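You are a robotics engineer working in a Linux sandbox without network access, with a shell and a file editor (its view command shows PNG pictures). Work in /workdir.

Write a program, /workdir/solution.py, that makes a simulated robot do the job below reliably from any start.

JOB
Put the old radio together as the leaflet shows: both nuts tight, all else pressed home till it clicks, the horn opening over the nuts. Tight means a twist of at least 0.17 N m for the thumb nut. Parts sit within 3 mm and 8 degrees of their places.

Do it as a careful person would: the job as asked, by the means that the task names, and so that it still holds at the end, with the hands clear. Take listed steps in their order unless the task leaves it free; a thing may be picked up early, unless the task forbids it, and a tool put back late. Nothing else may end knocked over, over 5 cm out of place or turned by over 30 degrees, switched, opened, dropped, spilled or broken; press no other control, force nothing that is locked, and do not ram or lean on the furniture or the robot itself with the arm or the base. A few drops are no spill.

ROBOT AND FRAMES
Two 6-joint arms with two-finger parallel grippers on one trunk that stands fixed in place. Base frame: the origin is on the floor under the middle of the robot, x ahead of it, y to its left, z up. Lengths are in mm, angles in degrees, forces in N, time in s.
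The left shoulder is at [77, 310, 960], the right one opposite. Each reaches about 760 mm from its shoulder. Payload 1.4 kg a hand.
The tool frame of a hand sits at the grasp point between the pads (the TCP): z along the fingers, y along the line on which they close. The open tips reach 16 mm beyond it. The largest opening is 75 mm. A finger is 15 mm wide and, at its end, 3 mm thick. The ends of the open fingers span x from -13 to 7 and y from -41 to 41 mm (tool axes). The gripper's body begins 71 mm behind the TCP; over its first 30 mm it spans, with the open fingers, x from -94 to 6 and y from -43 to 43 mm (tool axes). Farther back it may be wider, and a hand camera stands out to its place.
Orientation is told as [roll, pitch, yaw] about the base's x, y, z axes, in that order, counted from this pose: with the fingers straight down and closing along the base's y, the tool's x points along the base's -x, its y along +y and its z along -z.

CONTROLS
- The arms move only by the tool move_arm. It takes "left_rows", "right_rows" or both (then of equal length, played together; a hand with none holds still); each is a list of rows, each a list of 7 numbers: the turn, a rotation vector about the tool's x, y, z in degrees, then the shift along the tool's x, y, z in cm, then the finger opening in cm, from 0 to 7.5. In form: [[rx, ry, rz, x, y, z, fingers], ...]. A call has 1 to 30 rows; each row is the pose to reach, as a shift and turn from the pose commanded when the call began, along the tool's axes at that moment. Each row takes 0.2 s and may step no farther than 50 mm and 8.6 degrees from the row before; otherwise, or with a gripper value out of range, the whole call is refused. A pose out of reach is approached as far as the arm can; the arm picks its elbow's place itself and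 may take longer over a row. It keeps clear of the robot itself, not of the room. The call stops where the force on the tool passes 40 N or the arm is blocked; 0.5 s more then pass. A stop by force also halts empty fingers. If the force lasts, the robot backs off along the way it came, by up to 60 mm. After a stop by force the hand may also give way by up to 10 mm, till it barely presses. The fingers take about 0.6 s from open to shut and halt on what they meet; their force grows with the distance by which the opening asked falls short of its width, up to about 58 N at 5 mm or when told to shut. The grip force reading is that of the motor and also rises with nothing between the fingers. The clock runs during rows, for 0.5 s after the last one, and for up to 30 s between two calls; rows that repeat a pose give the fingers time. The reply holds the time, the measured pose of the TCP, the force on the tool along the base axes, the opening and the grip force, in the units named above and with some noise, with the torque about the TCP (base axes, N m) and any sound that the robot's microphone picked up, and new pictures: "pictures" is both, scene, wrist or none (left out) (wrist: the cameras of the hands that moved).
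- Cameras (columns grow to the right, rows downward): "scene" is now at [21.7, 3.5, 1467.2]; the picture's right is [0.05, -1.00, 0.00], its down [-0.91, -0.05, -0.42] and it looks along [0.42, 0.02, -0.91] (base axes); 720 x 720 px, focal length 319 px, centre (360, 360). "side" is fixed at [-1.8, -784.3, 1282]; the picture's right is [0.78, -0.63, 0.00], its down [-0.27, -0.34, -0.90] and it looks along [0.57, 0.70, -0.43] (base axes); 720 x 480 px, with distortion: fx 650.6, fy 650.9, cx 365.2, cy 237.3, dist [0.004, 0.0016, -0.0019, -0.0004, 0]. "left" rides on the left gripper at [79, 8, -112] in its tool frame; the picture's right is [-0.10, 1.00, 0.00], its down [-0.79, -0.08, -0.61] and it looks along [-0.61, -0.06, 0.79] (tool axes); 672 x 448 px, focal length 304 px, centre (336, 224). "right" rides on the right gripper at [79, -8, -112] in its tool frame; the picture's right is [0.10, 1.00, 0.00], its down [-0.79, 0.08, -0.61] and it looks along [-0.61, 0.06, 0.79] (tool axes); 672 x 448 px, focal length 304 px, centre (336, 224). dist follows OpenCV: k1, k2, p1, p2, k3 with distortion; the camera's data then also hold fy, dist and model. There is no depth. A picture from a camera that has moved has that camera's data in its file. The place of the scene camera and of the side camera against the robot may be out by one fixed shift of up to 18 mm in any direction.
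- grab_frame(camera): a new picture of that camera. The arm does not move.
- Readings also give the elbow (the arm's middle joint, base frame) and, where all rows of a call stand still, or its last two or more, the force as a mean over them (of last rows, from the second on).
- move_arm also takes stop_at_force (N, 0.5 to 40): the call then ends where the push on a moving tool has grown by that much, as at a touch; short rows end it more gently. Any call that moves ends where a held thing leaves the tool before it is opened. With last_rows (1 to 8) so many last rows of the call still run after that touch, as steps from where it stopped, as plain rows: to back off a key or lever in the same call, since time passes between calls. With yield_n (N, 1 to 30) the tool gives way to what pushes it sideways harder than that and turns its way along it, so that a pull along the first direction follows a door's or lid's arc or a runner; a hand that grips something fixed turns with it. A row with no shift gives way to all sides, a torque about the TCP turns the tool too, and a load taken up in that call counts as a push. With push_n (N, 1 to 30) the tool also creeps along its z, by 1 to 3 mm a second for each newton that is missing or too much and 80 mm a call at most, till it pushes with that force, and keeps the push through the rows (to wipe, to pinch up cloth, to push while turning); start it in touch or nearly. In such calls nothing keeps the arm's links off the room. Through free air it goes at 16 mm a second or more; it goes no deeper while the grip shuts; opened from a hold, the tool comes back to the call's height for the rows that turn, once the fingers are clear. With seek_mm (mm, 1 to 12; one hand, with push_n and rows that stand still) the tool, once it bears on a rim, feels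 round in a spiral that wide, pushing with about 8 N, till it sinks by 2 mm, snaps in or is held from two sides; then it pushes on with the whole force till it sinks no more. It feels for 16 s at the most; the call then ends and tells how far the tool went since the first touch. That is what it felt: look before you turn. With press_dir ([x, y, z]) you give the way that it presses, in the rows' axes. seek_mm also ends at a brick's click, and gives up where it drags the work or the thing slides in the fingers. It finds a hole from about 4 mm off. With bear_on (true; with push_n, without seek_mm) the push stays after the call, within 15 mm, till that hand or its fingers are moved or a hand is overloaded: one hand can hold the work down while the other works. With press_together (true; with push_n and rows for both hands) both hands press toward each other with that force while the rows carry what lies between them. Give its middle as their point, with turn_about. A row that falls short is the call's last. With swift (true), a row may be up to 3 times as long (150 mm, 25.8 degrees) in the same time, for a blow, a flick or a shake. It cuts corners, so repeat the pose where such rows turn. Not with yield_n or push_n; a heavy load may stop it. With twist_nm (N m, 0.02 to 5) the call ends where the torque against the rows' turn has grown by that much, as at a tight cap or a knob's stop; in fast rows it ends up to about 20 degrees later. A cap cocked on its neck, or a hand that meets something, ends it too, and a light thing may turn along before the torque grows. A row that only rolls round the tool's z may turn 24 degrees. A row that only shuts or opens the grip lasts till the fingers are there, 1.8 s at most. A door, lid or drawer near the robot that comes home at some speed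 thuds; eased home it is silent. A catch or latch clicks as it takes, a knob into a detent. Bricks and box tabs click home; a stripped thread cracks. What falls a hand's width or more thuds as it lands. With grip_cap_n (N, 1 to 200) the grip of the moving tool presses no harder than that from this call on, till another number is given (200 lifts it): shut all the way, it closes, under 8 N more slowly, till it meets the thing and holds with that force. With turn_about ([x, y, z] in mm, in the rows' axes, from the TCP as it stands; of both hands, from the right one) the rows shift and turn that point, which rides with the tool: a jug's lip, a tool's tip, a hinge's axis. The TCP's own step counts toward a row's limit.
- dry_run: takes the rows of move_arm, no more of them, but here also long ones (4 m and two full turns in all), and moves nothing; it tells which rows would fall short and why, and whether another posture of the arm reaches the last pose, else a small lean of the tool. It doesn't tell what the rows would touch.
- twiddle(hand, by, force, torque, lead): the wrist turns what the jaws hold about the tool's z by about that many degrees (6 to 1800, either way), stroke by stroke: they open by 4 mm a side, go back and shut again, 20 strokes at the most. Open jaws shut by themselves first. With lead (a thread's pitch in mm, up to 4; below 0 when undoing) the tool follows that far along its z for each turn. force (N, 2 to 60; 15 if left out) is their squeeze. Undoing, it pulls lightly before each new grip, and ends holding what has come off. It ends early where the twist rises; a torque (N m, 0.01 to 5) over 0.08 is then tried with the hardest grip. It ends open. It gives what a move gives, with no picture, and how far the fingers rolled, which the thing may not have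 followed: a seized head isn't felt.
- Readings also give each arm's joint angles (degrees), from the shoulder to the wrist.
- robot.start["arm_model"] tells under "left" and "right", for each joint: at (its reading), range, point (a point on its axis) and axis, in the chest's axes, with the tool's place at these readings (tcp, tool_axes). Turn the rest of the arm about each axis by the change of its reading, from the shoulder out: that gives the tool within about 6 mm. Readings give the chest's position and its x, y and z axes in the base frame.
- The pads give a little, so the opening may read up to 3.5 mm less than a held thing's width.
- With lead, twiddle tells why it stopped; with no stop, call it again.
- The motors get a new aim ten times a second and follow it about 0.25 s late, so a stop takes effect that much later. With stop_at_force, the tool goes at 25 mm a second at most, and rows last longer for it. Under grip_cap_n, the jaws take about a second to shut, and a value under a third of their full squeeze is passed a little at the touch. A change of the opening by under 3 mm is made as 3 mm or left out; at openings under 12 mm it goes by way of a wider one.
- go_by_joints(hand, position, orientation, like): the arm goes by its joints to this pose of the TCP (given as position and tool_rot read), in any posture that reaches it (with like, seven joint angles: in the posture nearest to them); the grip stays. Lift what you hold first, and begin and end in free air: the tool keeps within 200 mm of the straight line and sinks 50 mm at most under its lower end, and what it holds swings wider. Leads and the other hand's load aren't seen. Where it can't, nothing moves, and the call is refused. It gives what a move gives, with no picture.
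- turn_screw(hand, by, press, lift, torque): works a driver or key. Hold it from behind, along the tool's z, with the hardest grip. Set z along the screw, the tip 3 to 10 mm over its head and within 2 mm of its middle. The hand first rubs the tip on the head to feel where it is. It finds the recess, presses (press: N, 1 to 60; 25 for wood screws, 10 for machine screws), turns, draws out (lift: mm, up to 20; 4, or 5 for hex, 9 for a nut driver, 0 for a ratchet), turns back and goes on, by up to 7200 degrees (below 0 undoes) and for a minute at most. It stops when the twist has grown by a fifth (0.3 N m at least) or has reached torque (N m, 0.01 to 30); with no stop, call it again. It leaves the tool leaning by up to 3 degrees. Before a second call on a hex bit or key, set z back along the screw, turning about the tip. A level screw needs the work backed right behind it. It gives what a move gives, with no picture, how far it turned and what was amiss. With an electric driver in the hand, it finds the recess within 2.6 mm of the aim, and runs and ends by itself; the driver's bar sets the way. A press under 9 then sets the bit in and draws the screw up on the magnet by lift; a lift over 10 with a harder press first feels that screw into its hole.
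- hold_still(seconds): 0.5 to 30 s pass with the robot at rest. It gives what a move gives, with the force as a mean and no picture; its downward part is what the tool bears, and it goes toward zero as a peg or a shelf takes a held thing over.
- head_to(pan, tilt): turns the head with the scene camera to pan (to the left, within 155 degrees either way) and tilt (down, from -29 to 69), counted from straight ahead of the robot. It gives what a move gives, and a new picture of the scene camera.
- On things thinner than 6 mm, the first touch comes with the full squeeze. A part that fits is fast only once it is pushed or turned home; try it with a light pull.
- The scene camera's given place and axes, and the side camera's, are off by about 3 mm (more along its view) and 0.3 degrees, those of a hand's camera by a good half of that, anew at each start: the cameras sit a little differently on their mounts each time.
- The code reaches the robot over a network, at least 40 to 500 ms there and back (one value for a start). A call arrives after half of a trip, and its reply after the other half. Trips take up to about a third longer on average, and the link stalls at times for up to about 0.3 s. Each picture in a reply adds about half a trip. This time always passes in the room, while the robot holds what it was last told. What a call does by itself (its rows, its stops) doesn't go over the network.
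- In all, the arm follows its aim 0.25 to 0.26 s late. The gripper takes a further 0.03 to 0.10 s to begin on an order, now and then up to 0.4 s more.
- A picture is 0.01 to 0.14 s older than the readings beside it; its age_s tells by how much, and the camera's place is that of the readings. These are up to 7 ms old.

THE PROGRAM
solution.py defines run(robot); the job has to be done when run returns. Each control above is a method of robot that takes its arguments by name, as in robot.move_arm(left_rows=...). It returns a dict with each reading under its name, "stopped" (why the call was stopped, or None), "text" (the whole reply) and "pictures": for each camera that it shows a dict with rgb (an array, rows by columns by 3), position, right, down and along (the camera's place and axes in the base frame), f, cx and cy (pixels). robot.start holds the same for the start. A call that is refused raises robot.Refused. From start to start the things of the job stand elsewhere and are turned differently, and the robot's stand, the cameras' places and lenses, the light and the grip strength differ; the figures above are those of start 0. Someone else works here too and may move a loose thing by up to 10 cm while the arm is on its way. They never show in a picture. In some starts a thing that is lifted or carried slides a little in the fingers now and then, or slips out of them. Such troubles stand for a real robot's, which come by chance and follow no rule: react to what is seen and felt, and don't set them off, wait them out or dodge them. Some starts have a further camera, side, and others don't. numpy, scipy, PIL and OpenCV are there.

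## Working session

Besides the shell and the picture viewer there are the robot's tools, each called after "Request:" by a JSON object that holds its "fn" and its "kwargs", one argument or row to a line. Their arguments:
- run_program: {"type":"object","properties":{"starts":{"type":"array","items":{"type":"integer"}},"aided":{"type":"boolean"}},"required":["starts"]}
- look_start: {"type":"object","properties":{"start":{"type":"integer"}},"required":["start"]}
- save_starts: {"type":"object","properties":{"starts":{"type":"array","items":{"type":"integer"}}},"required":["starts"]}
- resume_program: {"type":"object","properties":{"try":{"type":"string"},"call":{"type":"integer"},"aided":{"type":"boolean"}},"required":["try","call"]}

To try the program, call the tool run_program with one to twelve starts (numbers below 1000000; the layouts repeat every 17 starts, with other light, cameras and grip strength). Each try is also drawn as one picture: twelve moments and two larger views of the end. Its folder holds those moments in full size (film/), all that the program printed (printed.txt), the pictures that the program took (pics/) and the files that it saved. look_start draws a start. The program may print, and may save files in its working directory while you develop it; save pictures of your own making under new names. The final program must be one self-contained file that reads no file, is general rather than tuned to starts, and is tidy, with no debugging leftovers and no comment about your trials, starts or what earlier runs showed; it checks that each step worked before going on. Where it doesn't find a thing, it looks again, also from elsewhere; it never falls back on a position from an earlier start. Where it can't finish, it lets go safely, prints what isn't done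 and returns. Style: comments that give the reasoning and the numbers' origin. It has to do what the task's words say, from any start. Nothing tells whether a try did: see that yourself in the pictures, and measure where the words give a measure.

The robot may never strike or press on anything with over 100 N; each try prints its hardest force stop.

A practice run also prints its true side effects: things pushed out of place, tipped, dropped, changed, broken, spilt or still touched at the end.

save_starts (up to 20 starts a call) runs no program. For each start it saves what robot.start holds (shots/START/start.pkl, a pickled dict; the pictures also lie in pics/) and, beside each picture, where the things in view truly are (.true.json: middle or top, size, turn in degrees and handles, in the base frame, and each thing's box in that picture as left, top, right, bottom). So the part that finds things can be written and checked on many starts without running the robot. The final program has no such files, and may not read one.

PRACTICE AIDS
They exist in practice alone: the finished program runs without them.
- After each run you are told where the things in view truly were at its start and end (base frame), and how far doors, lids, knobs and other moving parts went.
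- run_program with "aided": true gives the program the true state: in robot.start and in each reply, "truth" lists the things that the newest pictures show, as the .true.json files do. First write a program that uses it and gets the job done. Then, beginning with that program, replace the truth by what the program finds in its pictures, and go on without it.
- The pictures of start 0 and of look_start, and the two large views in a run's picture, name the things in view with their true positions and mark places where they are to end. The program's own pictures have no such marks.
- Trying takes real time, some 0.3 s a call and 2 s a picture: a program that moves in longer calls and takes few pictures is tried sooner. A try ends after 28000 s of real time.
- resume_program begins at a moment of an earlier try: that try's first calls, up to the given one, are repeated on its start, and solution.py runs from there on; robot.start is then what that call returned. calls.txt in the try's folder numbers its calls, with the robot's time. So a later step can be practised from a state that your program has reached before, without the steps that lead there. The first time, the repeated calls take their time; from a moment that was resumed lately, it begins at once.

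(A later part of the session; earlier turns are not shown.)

```bash
cd /workdir; cat src/d_arm.py
```

```text
# ---------------------------------------------------------------------------------------------
# The arms. Joints: swing, shoulder, elbow, wrist pitch, wrist yaw, roll. The lengths and
# ranges are those of robot.start["arm_model"].
# ---------------------------------------------------------------------------------------------

UPPER_ARM, FOREARM, WRIST, HAND = 264.0, np.array([245.0, 0, 60]), 74.0, np.array([44, 0, 166.3])
FINGERS_DOWN = np.diag([-1.0, 1, -1, 1])
STRETCHED = np.degrees(np.arctan2(FOREARM[2], FOREARM[0]))
# Besides the ranges: the elbow grows sluggish within 12 degrees of straight, and near a wrist
# yaw of 90 the pitch and the roll fall into one line.
JOINTS_LOW = np.array([-100, -86, STRETCHED + 12, -88, -78, -118])
JOINTS_HIGH = np.array([100, 116, 170, 88, 78, 118])
# How far each joint's friction lets the command stand off before it follows, in degrees.
JOINT_PLAY = np.array([0.05, 0.18, 0.18, 0.2, 0.24, 0.18])
# The joints as springs, in N m per degree, from the lag behind the command under a known push.
STIFFNESS = np.radians([400, 400, 380, 11.5, 11.5, 11.5])


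class Setback(Exception):
    """A step went wrong in a way that another try may mend."""


def about(axis, degrees):
    """turn() for one of the three axes, quick on large stacks."""
    i, j = (axis + 1) % 3, (axis + 2) % 3
    T = np.zeros(np.shape(degrees) + (4, 4))
    T[..., axis, axis] = T[..., 3, 3] = 1
    T[..., i, i] = T[..., j, j] = np.cos(np.radians(degrees))
    T[..., j, i] = np.sin(np.radians(degrees))
    T[..., i, j] = -T[..., j, i]
    return T


def finger_section(z):
    """A finger is a wedge: its extent along the tool's x, and its thickness, at this z."""
    return -1 - 0.85 * (16 - z), 7.0, np.interp(z, [-49, -18, 16], [25, 6, 3])


def hand_balls():
    """Balls that fill the shut hand and its camera: x, y, z in the tool's frame, the radius,
    and the share of the opening by which each moves along y."""
    balls = []
    for z in (14.5, 11, 7, 2, -4, -11, -18, -27, -38, -50, -62):
        back, front, thick = finger_section(z)
        r = thick / 2
        for x in spaced(back + r, front - r, max(4, (16 - z) / 3)):
            balls += [(x, side * r, z, r, side / 2) for side in (-1, 1)]
    balls += [(-88, side * 12, -64, 12, side / 2) for side in (-1, 1)]
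    balls += [(x, y, -83, 19, 0) for x, y in grid((-76, -54, -32, -10), (-25, 0, 25))]
    balls += [(x, y, z, 9, 0) for x, y, z in grid((-87, 1), (-36, 36), (-72, -94))]
    balls += [(-44, 0, -120, 38, 0), (-44, 0, -166, 50, 0), (10, 0, -130, 14, 0),
              (35, 0, -128, 14, 0), (60, 0, -125, 16, 0), (85, 0, -120, 29, 0)]
    return np.array(balls, float)


HAND_BALLS = hand_balls()


def hand_at(gap):
    return HAND_BALLS[:, :3] + np.multiply.outer(gap, np.outer(HAND_BALLS[:, 4], Y))


def hand_hulls(gap):
    """Convex pieces, in the tool's frame, of what the hand hides from its own camera."""
    def section(z, side):
        back, front, thick = finger_section(z)
        return grid((back, front), side * (gap / 2 + np.array([0, thick])), [z])

    return [grid((-94, 8), (-45, 45), (-66, -110))] + [
        np.vstack([section(z, side) for z in zs])
        for side in (-1, 1) for zs in ((16, -18), (-18, -49, -71))]


class Arm:
    """One arm. Joint angles are as the motors read them; tool poses are the calibrated ones."""

    def __init__(self, robot, name):
        self.robot, self.name, self.side = robot, name, 1 if name == "left" else -1
        self.base = np.array([60, 300 * self.side, 960.0])
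        self.parked = np.array([55 * self.side, 0, 90, 80, 0, 0.0])
        self.reply, self.gap = robot.start, 75.0
        # The joint angles last aimed at, and the command that was given for them.
        self.aim = self.command = self.q
        # Where the camera is meant to sit, from the task's figures.
        s = self.side
        axes = np.array([[-0.098 * s, 0.9952, 0], [-0.7868, -0.0773 * s, -0.6124],
                         [-0.6094, -0.0603 * s, 0.7906]]).T
        self.mount = pose(Rotation.from_matrix(axes).as_matrix(), (79, 7.7 * s, -112.3))
        # Calibrated: joint offsets (6), the base's shift, the camera's shift and its turn.
        self.errors = np.zeros(15)
        # The table's colour in this camera; the thing in the hand, its pose in the tool as it was
        # taken or has slid to, and that pose as last seen.
        self.wood = self.held = self.anchor = self.grip = None
        # The poses of part and tool when it was taken, and the sounds since they were last asked.
        self.taken, self.heard = None, ""

    def links(self, q, errors=None):
        """The frames of the elbow, the wrist's pitch joint and the tool."""
        errors = self.errors if errors is None else errors
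        q = np.moveaxis(q + errors[:6], -1, 0)
        elbow = (shift(self.base + errors[6:9]) @ about(2, q[0]) @ shift(20 * X) @ about(1, q[1])
                 @ shift(UPPER_ARM * Z) @ about(1, q[2] - 90))
        wrist = elbow @ shift(FOREARM) @ about(1, q[3] - 90)
        return elbow, wrist, (wrist @ shift(-WRIST * Z) @ about(0, q[4]) @ FINGERS_DOWN
                              @ about(2, q[5]) @ shift(HAND))

    def tool(self, q=None, errors=None):
        return self.links(self.q if q is None else q, errors)[2]

    def camera(self, q, errors=None):
        errors = self.errors if errors is None else errors
        return self.tool(q, errors) @ shift(errors[9:12]) @ self.mount @ turn(errors[12:])

    def joints(self, T, errors=None):
        """The joint angles for tool poses; the elbow comes out near 0 for those out of reach."""
        errors = self.errors if errors is None else errors
        centre, x, z = carry(T, -HAND) - self.base - errors[6:9], T[..., :3, 0], T[..., :3, 2]
        swung = np.arctan2(centre[..., 1], centre[..., 0])
        out = np.stack([np.cos(swung), np.sin(swung), 0 * swung], -1)
        left = np.cross(Z, out)
        yaw = (z * left).sum(-1)
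        along = unit(z - left * yaw[..., None])
        ahead = (along * out).sum(-1)
        r, h = (centre * out).sum(-1) - 20 - WRIST * ahead, centre[..., 2] - WRIST * along[..., 2]
        fore = np.linalg.norm(FOREARM)
        cos = (r * r + h * h - UPPER_ARM ** 2 - fore ** 2) / (2 * UPPER_ARM * fore)
        bend = np.arccos(np.clip(cos, -1, 1))
        shoulder = np.arctan2(r, h) - np.arctan2(fore * np.sin(bend), UPPER_ARM + fore * np.cos(bend))
        elbow = bend + np.radians(STRETCHED)
        pitch = np.arctan2(-along[..., 2], ahead) - shoulder - elbow + np.pi / 2
        x0 = np.cross(left, along)
        roll = np.arctan2((x * np.cross(z, x0)).sum(-1), (x * x0).sum(-1))
        return np.degrees(np.stack([swung, shoulder, elbow * (cos < 1), pitch,
                                    np.arcsin(np.clip(yaw, -1, 1)), roll], -1)) - errors[:6]

    def slack(self, q):
        """Degrees left to the nearest end of a range, as the joint reads and as it stands."""
        off = self.errors[:6]
        return np.minimum(q + np.minimum(off, 0) - JOINTS_LOW,
                          JOINTS_HIGH - q - np.maximum(off, 0)).min(-1)

    def balls(self, q, gap, loaded=False):
        """Centres and radii of balls round hand, wrist, forearm and, if loaded, the held part."""
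        elbow, wrist, tool = self.links(q)
        groups = [(carry(tool, hand_at(gap)), HAND_BALLS[:, 3]), (carry(wrist, [(0, 0, 0)]), [55]),
                  (carry(elbow, [(110, 0, 60), (175, 0, 60)]), [48, 48])]
        if loaded:
            points = carry(self.grip, self.held.kind.shape.sparse)
            groups.append((carry(tool, points), np.ones(len(points))))
        return np.concatenate([g[0] for g in groups], -2), np.concatenate([g[1] for g in groups])

    @property
    def q(self):
        """The joints' readings, by way of the tool's pose, which is given more finely."""
        rot = Rotation.from_euler("xyz", self.reply[self.name + "_tool_rot"], degrees=True)
        read = pose(rot.as_matrix(), self.reply[self.name + "_position"]) @ FINGERS_DOWN
        return self.joints(read, np.zeros(15))

    @property
    def opening(self):
        return self.reply[self.name + "_finger_gap"]

    @property
    def part(self):
        """The held part's pose."""
        return self.tool() @ self.grip

    @property
    def loaded(self):
        """No grip is narrower than 13 mm, and the pads give by 3.5 mm at most."""
        return self.held is not None and self.opening > 8

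    def play(self, commands, gaps=None, **options):
        """Gives the joints these commands, a row each. Tells whether the call ran through."""
        read = self.tool(np.vstack([self.command, commands]), np.zeros(15))
        moves = inv(read[0]) @ read[1:]
        gaps = np.clip(np.broadcast_to(self.gap if gaps is None else gaps, len(moves)), 0, 75)
        rows = np.c_[turn_of(moves), moves[:, :3, 3] / 10, gaps / 10]
        self.reply = self.robot.move_arm(**{self.name + "_rows": rows.tolist()}, **options)
        self.gap, self.command = gaps[-1], commands[-1]
        self.heard += str(self.reply.get("heard", ""))
        # A stop, or a row out of reach, makes the measured pose the commanded one.
        if self.reply["stopped"] or "is now the measured" in self.reply["text"]:
            self.aim = self.command = self.q
        return not self.reply["stopped"]

    def led(self, path):
        """The commands that take the joints along a path: each leads its joint by its play."""
        lead, leads = np.clip(self.command - self.aim, -JOINT_PLAY, JOINT_PLAY), []
        for step in np.diff(np.vstack([self.aim, path]), axis=0):
            lead = np.clip(lead + 6 * step, -JOINT_PLAY, JOINT_PLAY)
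            leads.append(lead)
        return path + leads

    def follow(self, path, free=True, **options):
        """Goes through these joint angles, a row each; `free` if it ends touching nothing."""
        for first in range(0, len(path), 30):
            some = path[first:first + 30]
            commands, self.aim = self.led(some), some[-1]
            if not self.play(commands, **options):
                return False
        if free:
            # What is still missing is sag. Booking the command as if it had been meant for where
            # the arm has got to makes up for that from here on.
            self.aim, self.command = self.q, self.command + self.q - self.aim
        return True

    def paced(self, path, speed):
        """Rows along a closely sampled path that ease in and out, at a share of the top speed."""
        tools = self.tool(path)
        # A row may take 50 mm and 8.6 degrees; some room is left for the lead.
        effort = np.max([np.linalg.norm(np.diff(tools[:, :3, 3], axis=0), axis=1) / 44,
                         np.linalg.norm(turn_of(inv(tools[:-1]) @ tools[1:]), axis=1) / 7.2,
                         np.abs(np.diff(path, axis=0)).max(1) / 8], 0) / speed
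        done = np.r_[0, np.cumsum(effort + 1e-9)]
        steps = np.r_[0.5, np.ones(max(0, int(np.ceil(done[-1] - 1.3)))), 0.6, 0.2, 0]
        marks = np.cumsum(steps) / steps.sum() * done[-1]
        return np.array([np.interp(marks, done, column) for column in path.T]).T

    def travel(self, path, speed=1.0, **options):
        return self.follow(self.paced(np.vstack([self.command, path]), speed), **options)

    def reaching(self, tools):
        """The joint angles for a row of tool poses that starts nearby."""
        path = self.joints(tools)
        # The soft ends of the ranges lie some degrees inside the real ones.
        if self.slack(path).min() < min(-3, self.slack(self.q) - 1):
            raise Setback("the way is out of reach")
        return path

    def straight(self, *poses, speed=0.3, **options):
        ends = (self.tool(),) + poses
        tools = np.concatenate([line(A, B, 4, 2) for A, B in zip(ends, poses)])
        return self.travel(self.reaching(tools), speed, **options)

    def levers(self, q, point):
        """The joints' torques (6 x 6) per N along, and per N m about, the axes through a point."""
        tools = self.tool(np.vstack([q, q + 0.01 * np.eye(6)]))
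        moves = tools[1:] @ inv(tools[0])
        return np.c_[(carry(moves, point) - point) / 1000, np.radians(turn_of(moves))] / np.radians(0.01)

    def wound(self, q, force, point=None):
        """The command that pushes straight down with so many N while the joints stand at q.

        A plain move downward would fold the soft wrist and shove the part sideways. So each joint
        is wound up by just the torque that this force, through `point` of the tool, asks of it.
        """
        tools = self.tool(q[..., None, :] + np.vstack([np.zeros(6), 0.01 * np.eye(6)]))
        z = carry(tools, np.zeros(3) if point is None else point)[..., 2] / 1000
        return q - force * (z[..., 1:] - z[..., :1]) / np.radians(0.01) / STIFFNESS

    def bear(self, T, force):
        """Aims the held part at the pose T nearby and pushes it down along the upright."""
        self.aim = self.joints(T @ inv(self.grip))
        wound = np.clip(self.wound(self.aim, force, self.grip[:3, 3]),
                        JOINTS_LOW - (0, 0, 8, 0, 0, 0), JOINTS_HIGH)
        return self.play(self.paced(np.linspace(self.command, wound, 10), 0.5))

    def couple(self, force):
        """The torque on the held part beyond that of this push. Readings are good to 0.15 N m."""
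        lever = (self.part[:3, 3] - self.tool()[:3, 3]) / 1000
        torque = self.reply[self.name + "_wrist_torque"] - np.cross(lever, force * Z)
        return torque - np.clip(torque, -0.15, 0.15)

    def twist(self, point):
        """The clockwise torque about the upright through `point`, from the wrist's wind-up."""
        levers, q = self.levers(self.q, point), self.q
        # The stiff joints' friction is worth about 1.5 N m, that of the wrist's 0.04.
        weights = 1 / (JOINT_PLAY * STIFFNESS)
        load = np.linalg.solve((levers.T * weights ** 2) @ levers + np.diag([0.1] * 3 + [10, 10, 1]),
                               levers.T @ (weights ** 2 * STIFFNESS * (self.command - q)))
        return -load[5]

    def fingers(self, gap, **options):
        self.play(np.tile(self.command, (2, 1)), gap, **options)

    def picture(self):
        return self.robot.grab_frame(camera=self.name)["pictures"][self.name]
```

```bash
cd /workdir; cat src/e_bench.py
```

```text
# ---------------------------------------------------------------------------------------------
# What is known of the table and all on it, and how the cameras keep that up to date.
# ---------------------------------------------------------------------------------------------

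class Thing:
    """T: its pose while it lies loose and is not lost. place: its pose in the cabinet.

    mistakes: points at which the head camera took something else for it.
    """

    def __init__(self, kind):
        self.kind, self.T, self.place, self.mistakes = kind, None, None, []

    @property
    def middle(self):
        return carry(self.T, self.kind.shape.middle)


def levelled(T):
    return swing(T[:3, 2], Z, T[:3, 3]) @ T


class Bench:
    def __init__(self):
        self.things = [Thing(kind) for kind in PARTS + [HOLDER]]
        self.cabinet = self.table = self.wall = self.rim = None
        self.head_error = pose()

    def pose_of(self, thing):
        return thing.T if thing.place is None else self.cabinet @ thing.place

    def standing(self, skip=None):
        """The shape and pose of all that stands or lies about."""
        return [(CABINET, self.cabinet)] + [
            (thing.kind.shape, self.pose_of(thing)) for thing in self.things
            if thing is not skip and self.pose_of(thing) is not None]

    def neighbours(self, thing, within):
        """The loose things that lie within about so many mm of this one, the nearest first."""
        def apart(other):
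            points = carry(inv(thing.T) @ other.T, other.kind.shape.sparse)
            return thing.kind.shape.quick_distance(points).min()

        others = [other for other in self.things if other is not thing and other.T is not None]
        return sorted([other for other in others if apart(other) < within], key=apart)

    def clearance(self, centres, radii, skip=None, table_grace=0):
        """The least room, up to 30 mm, that each set of balls has."""
        points = centres.reshape(-1, 3)
        radii = np.broadcast_to(radii, centres.shape[:-1]).ravel()
        x, z = points[:, 0], points[:, 2] - self.table
        # The leaflet leans back by 16 degrees; the robot's own stand ends at about x = 130.
        near = np.minimum.reduce([z + table_grace, 0.96 * (self.wall + 0.28 * z - x),
                                  np.maximum(x - 140, points[:, 2] - 1050)]) - radii
        low = np.flatnonzero(z - radii < 280)
        points, radii = points[low], radii[low]
        for shape, T in self.standing(skip):
            ends = carry(T, grid(*zip(shape.low, shape.high)))
            close = np.arange(len(low))
            for k in (1, 0, 2):
                off = np.abs(points[close, k] - ends[:, k].mean()) - np.ptp(ends[:, k]) / 2
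                close = close[off < radii[close] + 30]
            if len(close):
                room = shape.quick_distance(carry(inv(T), points[close])) - radii[close]
                near[low[close]] = np.minimum(near[low[close]], room)
        return np.minimum(near.reshape(centres.shape[:-1]).min(-1), 30)

    def inland(self, points):
        """How far the points lie inside the table's rim."""
        return -(points[..., :2] @ self.rim[:, :2].T + self.rim[:, 2]).max(-1)

    def bare_table(self, eye):
        """Points of the table that nothing should hide from `eye`."""
        points = grid(range(200, int(self.wall), 12), range(-700, 700, 12), [self.table])
        points = points[self.inland(points) > 15]
        rising = (eye - points) / np.maximum(eye[2] - points[:, 2:], 1)
        rays = points[:, None] + np.array([5, 30, 60])[:, None] * rising[:, None]
        return points[self.clearance(rays, 0, table_grace=99) > 10]

    def grounds(self, view):
        """Which pixels look onto the table, and which onto the panel."""
        pixels = np.stack(np.meshgrid(*map(np.arange, view.free.shape[::-1])), -1)
        below = view.on_level(pixels, self.table)
        on_panel = carry(inv(self.cabinet), view.on_level(pixels, self.cabinet[2, 3]))
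        on_panel = (np.abs(on_panel[..., :2]) < (84, 174)).all(-1) & (view.eye[2] > self.cabinet[2, 3])
        return (self.inland(below) > 0) & (below[..., 0] < self.wall - 5) & ~on_panel, on_panel

    @staticmethod
    def mute_greys(view, on_table, on_panel):
        """Floor, leaflet and panel are grey like some of the parts: there only hues count."""
        view.evidence = view.evidence.copy()
        grey = on_panel & (view.tone[..., 2] < -0.3) | ~on_table & ~on_panel
        for colour in (BLACK, CHROME, CREAM, BROWN, PINE):
            view.evidence[colour][grey] = np.minimum(view.evidence[colour][grey], 0)

    # ----- The head camera sees the whole table, to some 3 mm.

    def first_sight(self, picture):
        """Finds the cabinet, and from it the table. Tells whether that worked."""
        view = View(picture)
        ahead = np.array([520, 0, 800])
        view.read_colours(grid(range(330, 650, 15), range(-450, 450, 15), [740]))
        T, slide = view.match(CABINET, shift(ahead) @ turn(Z, np.arange(0, 360, 6)), 260, 8)[:2]
        T = view.slid(CABINET, T, slide, "level")
        T, slide = view.match(CABINET, T @ turn(Z, grid((0, 180), range(-4, 5, 2)).sum(1)), 15, 2.5)[:2]
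        T = view.slid(CABINET, T, slide, "level")
        T, found, _ = view.fit(CABINET, T, T, (0.3, 0.3, 2, 10, 10, 20), [2] * 4 + [1] * 5)
        TRACE("first sight", found)
        if found < 0.5:
            return False
        # The cabinet stands level, which takes the tilt out of the camera's given pose.
        self.cabinet, self.head_error = levelled(T), levelled(T) @ inv(T)
        self.table = self.cabinet[2, 3] - PANEL_HEIGHT
        # The leaflets stand behind the cabinet, so 40 mm behind it all is out of bounds.
        self.wall = self.cabinet[0, 3] + CABINET.high[0] + 40
        view.T = self.head_error @ view.T
        points = grid(range(100, 1000, 5), range(-1000, 1000, 5), [self.table])
        wood = view.at(view.evidence[WOOD], view.project(points)[0]).reshape(180, -1) > -0.5
        patches = ndimage.label(ndimage.binary_opening(wood, iterations=2))[0].ravel()
        # A row of parts may cut the wood in two, so all patches near the cabinet belong to it.
        near = patches[CABINET.distance(carry(inv(self.cabinet), points)) < 120]
        self.rim = ConvexHull(points[np.isin(patches, near[near > 0]), :2]).equations
        return True

    def survey(self, picture):
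        """Finds the cabinet and all loose things anew."""
        view = View(picture)
        view.T = self.head_error @ view.T
        view.read_colours(self.bare_table(view.eye))
        T, slide = view.match(CABINET, self.cabinet @ turn(Z, np.arange(-24, 25, 3)), 130, 4)[:2]
        T = view.slid(CABINET, T, slide, "level")
        T, found, _ = view.fit(CABINET, T, T, (0.01, 0.01, 2, 5, 5, 0.01), [2, 2, 1.5, 1, 1])
        # The arms are calibrated on the cabinet's first pose, so only a real move counts.
        moved = carry(T, CABINET.sparse) - carry(self.cabinet, CABINET.sparse)
        if found > 0.45 and np.abs(moved).max() > 3:
            self.cabinet = T
        self.find_things(view, [thing for thing in self.things if thing.place is None])

    def find_things(self, view, things):
        """Looks for these things all over the table and the panel."""
        view.hide(CABINET, carry(self.cabinet, CABINET.points[CABINET.colours != PANEL]), 2)
        for thing in self.things:
            if thing not in things and self.pose_of(thing) is not None:
                view.hide(thing.kind.shape, carry(self.pose_of(thing), thing.kind.shape.points), 3)
        on_table, on_panel = self.grounds(view)
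        view.read_colours(self.bare_table(view.eye), view.wood, on_table)
        self.mute_greys(view, on_table, on_panel)
        levels = np.where(on_panel, self.cabinet[2, 3], np.where(on_table, self.table, np.nan))
        # Large things of a plain colour first: a nut would fit into the brass of any of them.
        order = [HORN, GREEN_COIL, BLUE_COIL, RED_VALVE, GOLD_VALVE, LINK, SILVER_VALVE, BROWN_KNOB,
                 CREAM_KNOB, NUT, HOLDER]
        # What still lies where it did comes before all that, so that no twin is taken for it.
        sought = [thing for thing in things if not self.stayed(view, thing)]
        for thing in things:
            if thing not in sought:
                view.hide(thing.kind.shape, carry(thing.T, thing.kind.shape.points), 0)
        for thing in sorted(sought, key=lambda thing: order.index(thing.kind)):
            thing.T = self.search(view, thing, levels)
            if thing.T is not None:
                view.hide(thing.kind.shape, carry(thing.T, thing.kind.shape.points), 0)

    @staticmethod
    def stayed(view, thing):
        if thing.T is None:
            return False
        _, slide, _, share = view.match(thing.kind.shape, [thing.T], 6)
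        if share > 0.55 and np.abs(slide).max() > 2:
            thing.T = view.slid(thing.kind.shape, thing.T, slide, "level")
        return share > 0.55

    def search(self, view, thing, levels):
        """The pose of the best match for a thing, or None."""
        kind, shape = thing.kind, thing.kind.shape
        signs = np.maximum(view.evidence[kind.colour], 0) * view.free * np.isfinite(levels)
        signs = cv2.GaussianBlur(signs, (0, 0), 3)
        peaks = np.argwhere((signs == ndimage.maximum_filter(signs, 17)) & (signs > 0.1))
        peaks = peaks[np.argsort(-signs[tuple(peaks.T)])]
        mark = shape.points[shape.colours == kind.colour].mean(0)
        matches = []
        peaks = [peak for peak in peaks if np.isfinite(levels[tuple(peak)])]
        for v, u in peaks[:16 // len(kind.rests)]:
            for k, rest in enumerate(kind.rests):
                poses = kind.lying(levels[v, u] * Z, 15, [rest])
                poses = shift([view.on_level((u, v), p[2]) - p for p in carry(poses, mark)]) @ poses
                for some in np.array_split(poses, len(poses) // 7 + 1):
                    T, slide, score, _ = view.match(shape, some, 25 + shape.radius / 4)
                    odds = 1 if k < kind.usual else 0.6
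                    matches.append((score * odds, view.slid(shape, T, slide, "level"), odds))
        best, tried = (0, None), []
        for _, T, odds in sorted(matches, key=lambda match: -match[0]):
            ends = carry(T, [shape.middle, shape.middle + 20 * Z])
            if (len(tried) == 7 or any(np.abs(ends - other).max() < 6 for other in tried)
                    or any(np.abs(ends[0] - point).max() < 20 for point in thing.mistakes)):
                continue
            tried.append(ends)
            T, slide, score, share = view.match(shape, self.turned(kind, T, range(-9, 10, 3)), 5)
            T = view.slid(shape, T, slide, "level")
            T, found, _ = view.fit(shape, T, shift(carry(T, shape.middle)), (0.01, 0.01, 2, 2, 2, 0.01),
                                   (1, 1, 0.8))
            score *= (0.2 + found) * odds
            if share > 0.4 and score > best[0]:
                best = (score, T)
        return best[1]

    @staticmethod
    def turned(kind, T, degrees):
        if kind.round and abs(T[2, 2]) > 0.99:
            return T[None]
        return turn(Z, np.array(degrees), carry(T, kind.shape.middle)) @ T

    # ----- The hand cameras see to some tenths of a mm.

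    def look(self, arm):
        """A view of the hand's camera, without the fingers."""
        view = View(arm.picture(), arm.camera(arm.q))
        for hull in hand_hulls(arm.opening):
            view.hide_hull(carry(arm.tool(), hull), 2)
        view.read_colours(self.bare_table(view.eye), arm.wood, self.without(view, arm).free)
        arm.wood = view.wood
        TRACE("look", self, arm)
        return view

    def without(self, view, arm, shape=None, T=None):
        """The view less the held part, and less all that may hide some of `shape` at T."""
        view = copy.copy(view)
        view.free = view.free.copy()
        if arm.held:
            held = arm.held.kind.shape
            view.hide(held, carry(arm.part, held.points), 2)
        if shape:
            depth = view.project(carry(T, shape.middle))[1]
            for other, at in self.standing():
                if other is not shape or np.linalg.norm(at[:3, 3] - T[:3, 3]) > 1:
                    points = carry(at, other.points)
                    # Nothing below the panel hides it.
                    lowest = carry(T, shape.middle)[2] - 4 if shape is not CABINET else T[2, 3] + 1
                    view.hide(other, points[points[:, 2] > lowest], 1.5,
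                              np.inf if shape is CABINET else depth)
        return view

    def find_cabinet(self, view, arm, degrees):
        """The cabinet's pose as a hand sees it whose camera may point so many degrees wrong.

        Gives also the share of its edges found and the fit's weight, in the camera's axes.
        """
        view, T = self.without(view, arm, CABINET, self.cabinet), self.cabinet
        for spread, reach, grain in [(degrees, 20, 5), (degrees / 4, 8, 2.5)][int(degrees < 1):]:
            turns = turn(grid(*[(-spread, 0, spread)] * 3) @ view.T[:3, :3].T, 1, view.eye)
            T = view.slid(CABINET, *view.match(CABINET, turns @ T, reach + 3 * spread, grain)[:2], "swung")
        return view.fit(CABINET, T, view.T, [degrees] * 3 + [4 * degrees] * 3,
                        (4, 4, 3, 3, 2, 2, 1.5, 1.5, 1, 1, 0.8, 0.8))

    def find_socket(self, view, arm, at):
        """The cabinet's pose as seen close by, true above all at its point `at`; or None."""
        clear = self.without(view, arm, CABINET, self.cabinet)
        best = (None, 0.4)
        for reach in (0, 8, 25):
            T = self.cabinet
            if reach:
                turns = turn(Z, np.linspace(-reach, reach, 9) / 4, carry(T, at))
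                T = clear.slid(CABINET, *clear.match(CABINET, turns @ T, reach, 2)[:2], "level")
            T, found, _ = clear.fit(CABINET, T, T @ shift(at), (0.4, 0.4, 1, 3, 3, 2),
                                    (3, 3, 2, 2, 1.5, 1, 1, 0.8))
            TRACE("socket", clear, CABINET, T, found)
            best = max(best, (T, found), key=lambda fit: fit[1])
            if found > 0.65:
                break
        return best[0]

    def find_loose(self, view, arm, thing, roughly_known):
        """Corrects a loose thing's pose. Tells whether it was found."""
        kind, shape = thing.kind, thing.kind.shape
        view = self.without(view, arm, shape, thing.T)
        self.mute_greys(view, *self.grounds(view))

        def settled(T, spread, odds=1.0):
            T, score = view.hunt(shape, T, shift(carry(T, shape.middle)), spread)
            T, found, _ = view.fit(shape, T, shift(carry(T, shape.middle)),
                                   np.minimum(spread, (1, 1, 1, 0.7, 0.7, 0.7)), (1, 1, 0.8))
            share = view.match(shape, [T], 0)[3]
            TRACE("loose", view, shape, T, found, share, score)
            return odds * score, found, share, T

        # The head camera is good to 6 mm. Two views of a hand's camera agree within 2 mm.
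        fits = [settled(thing.T, (0.3, 0.3, 6, 6, 6, 0.3) if roughly_known else (0.3, 0.3, 1.5, 2, 2, 1.5))]
        if roughly_known and fits[0][1] < 0.75:
            # It may lie another way than the head camera thought, or lean on a neighbour.
            middle = carry(fits[0][3], shape.middle)
            for k, rest in enumerate(kind.rests):
                poses = kind.lying([*middle[:2], self.level(middle)], 10, [rest])
                T = view.slid(shape, *view.match(shape, poses, 25)[:2], "level")
                fits.append(settled(T, (0.3, 0.3, 5, 4, 4, 0.3), 0.9 if k < kind.usual else 0.75))
            fits.append(settled(max(fits, key=lambda fit: fit[0])[3], (8, 8, 4, 4, 4, 5), 0.75))
        _, found, share, T = max(fits, key=lambda fit: fit[0])
        if found < 0.75 and found + share < 1:
            return False
        thing.T = T
        return True

    def level(self, point):
        """The height of what lies under a point: the panel or the table."""
        over = (np.abs(carry(inv(self.cabinet), point)[:2]) < (80, 170)).all()
        return self.table + PANEL_HEIGHT * over

    def find_held(self, view, arm):
        """Corrects the held part's pose in the hand. Gives the share of its edges found."""
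        shape, tool, view = arm.held.kind.shape, arm.tool(), copy.copy(view)
        self.mute_greys(view, *self.grounds(view))
        for other, at in self.standing():
            # A colour tells nothing where it would show without the part, as at its own socket.
            for colour in np.intersect1d(other.colours, shape.colours):
                behind = view.covered(other, carry(at, other.points[other.colours == colour]), 2)
                view.evidence[colour][behind] = np.minimum(view.evidence[colour][behind], 0)
        pinch = tool @ shift(5 * Z)

        def settled(T, spread):
            T, found, _ = view.fit(shape, T, pinch, spread, (2, 1.5, 1, 1, 0.8))
            score = view.weigh(shape, T, pose()[None])[0]
            TRACE("held", view, shape, T, found, score)
            return score, found, T

        score, found, T = settled(tool @ arm.anchor, (1, 1.5, 1, 1, 0.5, 1))
        if found < 0.8:
            # Between flat pads it can only slide along them or swivel about the closing line.
            slid = settled(view.hunt(shape, T, pinch, (2, 10, 2, 4, 0.7, 4))[0], [0.7] * 6)
            if slid[0] > score + 0.1 * abs(score) + 2 and slid[1] > found + 0.08:
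                _, found, T = slid
                TRACE("slid", inv(tool @ arm.anchor) @ T)
                arm.anchor = inv(tool) @ T
        arm.grip = inv(tool) @ T
        return found
```

```bash
cd /workdir; cat src/f_plan.py
```

```text
# ---------------------------------------------------------------------------------------------
# Planning: which hand takes a part how, whether it has to be laid down on the way, and by which
# route the arm goes. Costs are in no unit; laying a part down and taking it again counts 5.
# ---------------------------------------------------------------------------------------------

# The fingers open this much wider than the part, come from this far back along their own line,
# and a part is lifted or lowered straight by this much.
ROOM, STAND_OFF, LIFT = 14, 55, 35
# To let go of a part that sits in its place, less will do.
RELEASE = 6

# One carry of a thing: by which arm and grip, from which pose to which, and whether that is its seat.
Move = namedtuple("Move", "thing arm grip start end final")


def keep_sound_grips(kind):
    """Drops the grips in which, or on the way to which, the hand meets the part elsewhere."""
    def room(gaps, back):
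        centres = carry(kind.grips @ shift(-back * Z), hand_at(gaps))
        near = kind.shape.quick_distance(centres.reshape(-1, 3)).reshape(centres.shape[:2])
        return (near - HAND_BALLS[:, 3]).min(1)

    sound = room(kind.widths + 1, 0) > -0.6
    for back in range(0, STAND_OFF, 9):
        sound &= room(kind.widths + ROOM, back) > 2.5
    kind.grips, kind.widths, kind.costs = kind.grips[sound], kind.widths[sound], kind.costs[sound]


for _kind in set(PARTS):
    keep_sound_grips(_kind)


def squared(kind, T):
    """The same pose of a round part, spun so that its y axis is level if it lies."""
    if not kind.round or abs(T[2, 2]) > 0.9:
        return T
    return T @ turn(Z, np.degrees(np.arctan2(T[2, 1], T[2, 0])))


def reach_cost(arm, tools, back=STAND_OFF):
    """How hard it is for the arm to be at these poses, above them and back from them."""
    slack = np.min([arm.slack(arm.joints(T))
                    for T in (tools, shift(LIFT * Z) @ tools, tools @ shift(-back * Z))], 0)
    return np.where(slack > 0, 2.5 * np.exp(-np.maximum(slack, 0) / 6), np.inf)


def room_cost(bench, arm, thing, tools, widths, room, back, table_grace):
    """How near the hand comes to other things at these poses and on its way there and back."""
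    stages = [(tools @ shift(-way * Z), widths + room, way / 8) for way in back * np.r_[0, 0.2, 0.5, 1]]
    stages += [(shift(way * Z) @ tools, widths, way / 8) for way in (0, LIFT / 2, LIFT)]
    near = np.min([bench.clearance(*arm.balls(arm.joints(T), gap), thing, table_grace) - spare
                   for T, gap, spare in stages], 0)
    return np.where(near > 1, 8 / np.maximum(near, 1), np.inf)


def table_grips(kind, T, level):
    """The spins and grips by which a part that lies like T can be taken, with their costs."""
    spins, grips = grid(range(len(kind.spins)), range(len(kind.grips))).astype(int).T
    tools = T @ kind.spins[spins] @ kind.grips[grips]
    some = tools[:, 2, 2] < 0.2
    spins, grips, tools = spins[some], grips[some], tools[some]
    heights = carry(tools, hand_at(kind.widths[grips] + ROOM))[..., 2] - HAND_BALLS[:, 3] - level
    height, camera = heights.min(1), carry(tools, (79, 0, -112))[:, 2] - level
    # Pads that close aslant shove the part, and a camera near the table sees depths badly.
    costs = (np.minimum((tools[:, 2, 1] / 0.2) ** 2, 2.5) + np.maximum(90 - camera, 0) / 40
             + 4 / np.maximum(height, 1))
    return spins[height > 1], grips[height > 1], costs[height > 1]


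class Stop:
    """A pose at which a part is taken or left, and for each hand and grip the best way to."""

    def __init__(self, T, grip_count):
        self.T, self.checked = T, False
        self.costs, self.spins = np.full((2, grip_count), np.inf), np.zeros((2, grip_count), int)

    def note(self, hand, spins, grips, costs):
        self.costs[hand] = np.inf
        order = np.argsort(-costs)
        self.costs[hand, grips[order]], self.spins[hand, grips[order]] = costs[order], spins[order]


class Planner:
    def __init__(self, bench, arms):
        self.bench, self.arms, self.random = bench, arms, np.random.default_rng(0)

    def weigh(self, arm, thing, T, spins, grips, costs, room=ROOM, back=STAND_OFF):
        tools = T @ thing.kind.spins[spins] @ thing.kind.grips[grips]
        costs = costs + reach_cost(arm, tools, back)
        some = np.isfinite(costs)
        if some.any():
            costs[some] += room_cost(self.bench, arm, thing, tools[some],
                                     thing.kind.widths[grips[some]], room, back, 30 * (room == ROOM))
        return costs

    def on_table(self, thing, T):
        kind = thing.kind
        stop = Stop(squared(kind, T), len(kind.grips))
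        spins, grips, costs = table_grips(kind, stop.T, self.bench.level(carry(T, kind.shape.middle)))
        for hand, arm in enumerate(self.arms):
            stop.note(hand, spins, grips, self.weigh(arm, thing, stop.T, spins, grips, costs))
        stop.checked = True
        return stop

    def at_seat(self, thing, T):
        kind = thing.kind
        stop = Stop(T, len(kind.grips))
        spins, grips = grid(range(len(kind.spins)), range(len(kind.grips))).astype(int).T
        # The camera has to see the panel from above.
        camera = carry(T @ kind.spins[spins] @ kind.grips[grips], (79, 0, -112))[:, 2]
        camera = camera - self.bench.cabinet[2, 3]
        base = kind.costs[grips] + np.where(camera > 15, np.maximum(70 - camera, 0) / 30, np.inf)
        for hand, arm in enumerate(self.arms):
            if kind is NUT:
                costs = self.weigh(arm, thing, T, spins, grips, base, RELEASE, 0)
                costs = stroke_costs(costs.reshape(len(kind.spins), -1)).ravel()
            else:
                costs = self.weigh(arm, thing, T, spins, grips, base, RELEASE, 30)
                # The joints need room to wind up for the push, and the less of that the better.
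                some = np.isfinite(costs)
                q = arm.joints(T @ kind.spins[spins[some]] @ kind.grips[grips[some]])
                wound = arm.wound(q, 8 if kind is LINK else 24)
                costs[some] += np.abs(wound - q).max(1) / 20 + np.maximum(-arm.slack(wound), 0)
            stop.note(hand, spins, grips, costs)
        return stop

    def spare_places(self, thing, away_from):
        """Stops on the free table, weighed by reach alone as yet."""
        bench, kind, stops = self.bench, thing.kind, []
        spots = grid(range(250, int(bench.wall), 40), range(-560, 561, 40), [bench.table])
        spots = spots[bench.inland(spots) > 45]
        if away_from:
            spots = spots[np.linalg.norm(spots - away_from.middle, axis=1) > 110 + kind.shape.radius]
        for rest in kind.rests[:kind.usual]:
            poses = (shift(spots)[:, None] @ kind.lying((0, 0, 0), 20, [rest])).reshape(-1, 4, 4)
            poses = poses @ inv(rest) @ squared(kind, rest)
            outline = kind.shape.sparse[::len(kind.shape.sparse) // 40 + 1]
            room = bench.clearance(carry(poses, outline), 0, thing, table_grace=99)
            poses, room = poses[room > 16], room[room > 16]
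            spins, grips, base = table_grips(kind, squared(kind, rest), 0)
            least = np.full(len(kind.grips), np.inf)
            np.minimum.at(least, grips, base)
            spins, grips, base = [a[base < least[grips] + 0.3] for a in (spins, grips, base)]
            tools = poses[:, None] @ (kind.spins[spins] @ kind.grips[grips])
            new = [Stop(T, len(kind.grips)) for T in poses]
            for hand, arm in enumerate(self.arms):
                costs = base + reach_cost(arm, tools) + 30 / room[:, None]
                for stop, row in zip(new, costs):
                    stop.note(hand, spins, grips, row)
            stops += new
        return stops

    def next_move(self, thing, shunned, away_from=None):
        """The first move of the cheapest way to the thing's seat, or None.

        shunned:   an extra cost for each hand and grip, for those that went wrong before.
        away_from: another thing; this one is then only to be moved out of that one's way.
        """
        seat = self.bench.cabinet @ SEATS[self.bench.things.index(thing)]
        first, last = self.on_table(thing, thing.T), self.at_seat(thing, seat)
        take, fit = first.costs + shunned, last.costs + shunned
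        best, target = take + fit + (np.inf if away_from else 0), last
        stops = self.spare_places(thing, away_from) if best.min() > 9 and take.min() < np.inf else []
        if stops:
            costs = np.array([stop.costs for stop in stops])
            for _ in range(200):
                # What it costs from each spare place on, directly or by way of one more.
                direct = (costs + fit).min((1, 2))
                onward = 5 + (costs + direct[:, None, None]).min(0)
                rest = np.minimum(direct, (costs + onward).min((1, 2)))
                total = take + 5 + costs + rest[:, None, None]
                k = total.min((1, 2)).argmin()
                if total[k].min() >= best.min():
                    break
                used = [k]
                if rest[k] < direct[k]:
                    hand, grip = np.unravel_index((costs[k] + onward).argmin(), onward.shape)
                    used.append((costs[:, hand, grip] + direct).argmin())
                if all(stops[i].checked for i in used):
                    best, target = total[k], stops[k]
                    break
                for i in used:
                    if not stops[i].checked:
                        stops[i] = self.on_table(thing, stops[i].T)
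                        costs[i] = np.maximum(costs[i], stops[i].costs)
        if not np.isfinite(best.min()):
            return None
        hand, grip = np.unravel_index(best.argmin(), best.shape)
        spins = thing.kind.spins
        TRACE("plan", thing, hand, grip, best.min(), take[hand, grip], target.costs[hand, grip], target is last)
        return Move(thing, self.arms[hand], grip, first.T @ spins[first.spins[hand, grip]],
                    target.T @ spins[target.spins[hand, grip]], target is last)

    def hindrances(self, thing):
        """The neighbours without which the thing would be much easier to take, the worst first."""
        costs, now = {}, self.on_table(thing, thing.T).costs.min()
        for other in self.bench.neighbours(thing, 90):
            if other.kind is not HOLDER:
                T, other.T = other.T, None
                costs[other] = self.on_table(thing, thing.T).costs.min()
                other.T = T
        return sorted([other for other in costs if costs[other] < now - 5 or now == np.inf], key=costs.get)

    def route(self, arm, goal, spare=0):
        """Joint angles on a clear way to `goal`: the straight one, bent as little as needs be."""
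        start = arm.q
        share = (1 - np.cos(np.linspace(0, np.pi, 36))) / 2
        straight = start + share[:, None] * (goal - start)
        waves = np.sin(np.pi * np.outer(share, (1, 2, 3))) / (1, 2, 4)

        def shortfall(paths):
            centres, radii = arm.balls(paths, arm.gap, arm.held is not None)
            room = self.bench.clearance(centres, radii + spare, arm.held)
            gone = np.linalg.norm(centres - centres[:, :1], axis=-1).max(-1)
            left = np.linalg.norm(centres - centres[:, -1:], axis=-1).max(-1)
            # Near its ends the way need not be freer than they are.
            wanted = np.minimum(np.minimum(room[:, :1] + 0.12 * gone, room[:, -1:] + 0.12 * left), 24)
            slack = arm.slack(paths)
            tight = np.minimum(np.minimum(slack[:, :1], slack[:, -1:]), 2) - slack
            return np.maximum(wanted - 2 - room, 0).max(1) + np.maximum(tight, 0).max(1)

        bend, worst = np.zeros((3, 6)), shortfall(straight[None])[0]
        for attempt in range(25):
            if worst == 0:
                break
            bends = bend + self.random.normal(0, 1, (16, 3, 6)) * (4, 5, 5, 6, 6, 8)
            if attempt == 0:
                # Drawing back the shoulder and raising the forearm lifts the hand.
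                bends[:] = 0
                bends[:, 0, 1:4] = grid((0, -6, -14, -26), (0, -6, -14, -26)) @ [[1, 0, 0.5], [0, 1, -0.5]]
            short = shortfall(straight + waves @ bends)
            k = np.argmin(short + 0.01 * np.abs(bends).sum((1, 2)))
            if short[k] < worst:
                bend, worst = bends[k], short[k]
        if worst > 6:
            raise Setback("no clear way for the arm")
        return straight + waves @ bend


def stroke_costs(costs):
    """For a nut the costs by spin and grip go by how far the hand can then turn it clockwise."""
    free, run = np.isfinite(costs), np.zeros(costs.shape)
    worst, going = np.where(free, costs, 0), free
    for steps in range(1, 10):
        going = going & np.roll(free, steps, 0)
        run, worst = run + going, np.where(going, np.maximum(worst, np.roll(costs, steps, 0)), worst)
    return np.where(run >= 3, 0.3 * worst + 16 / np.maximum(run, 1), np.inf)
```

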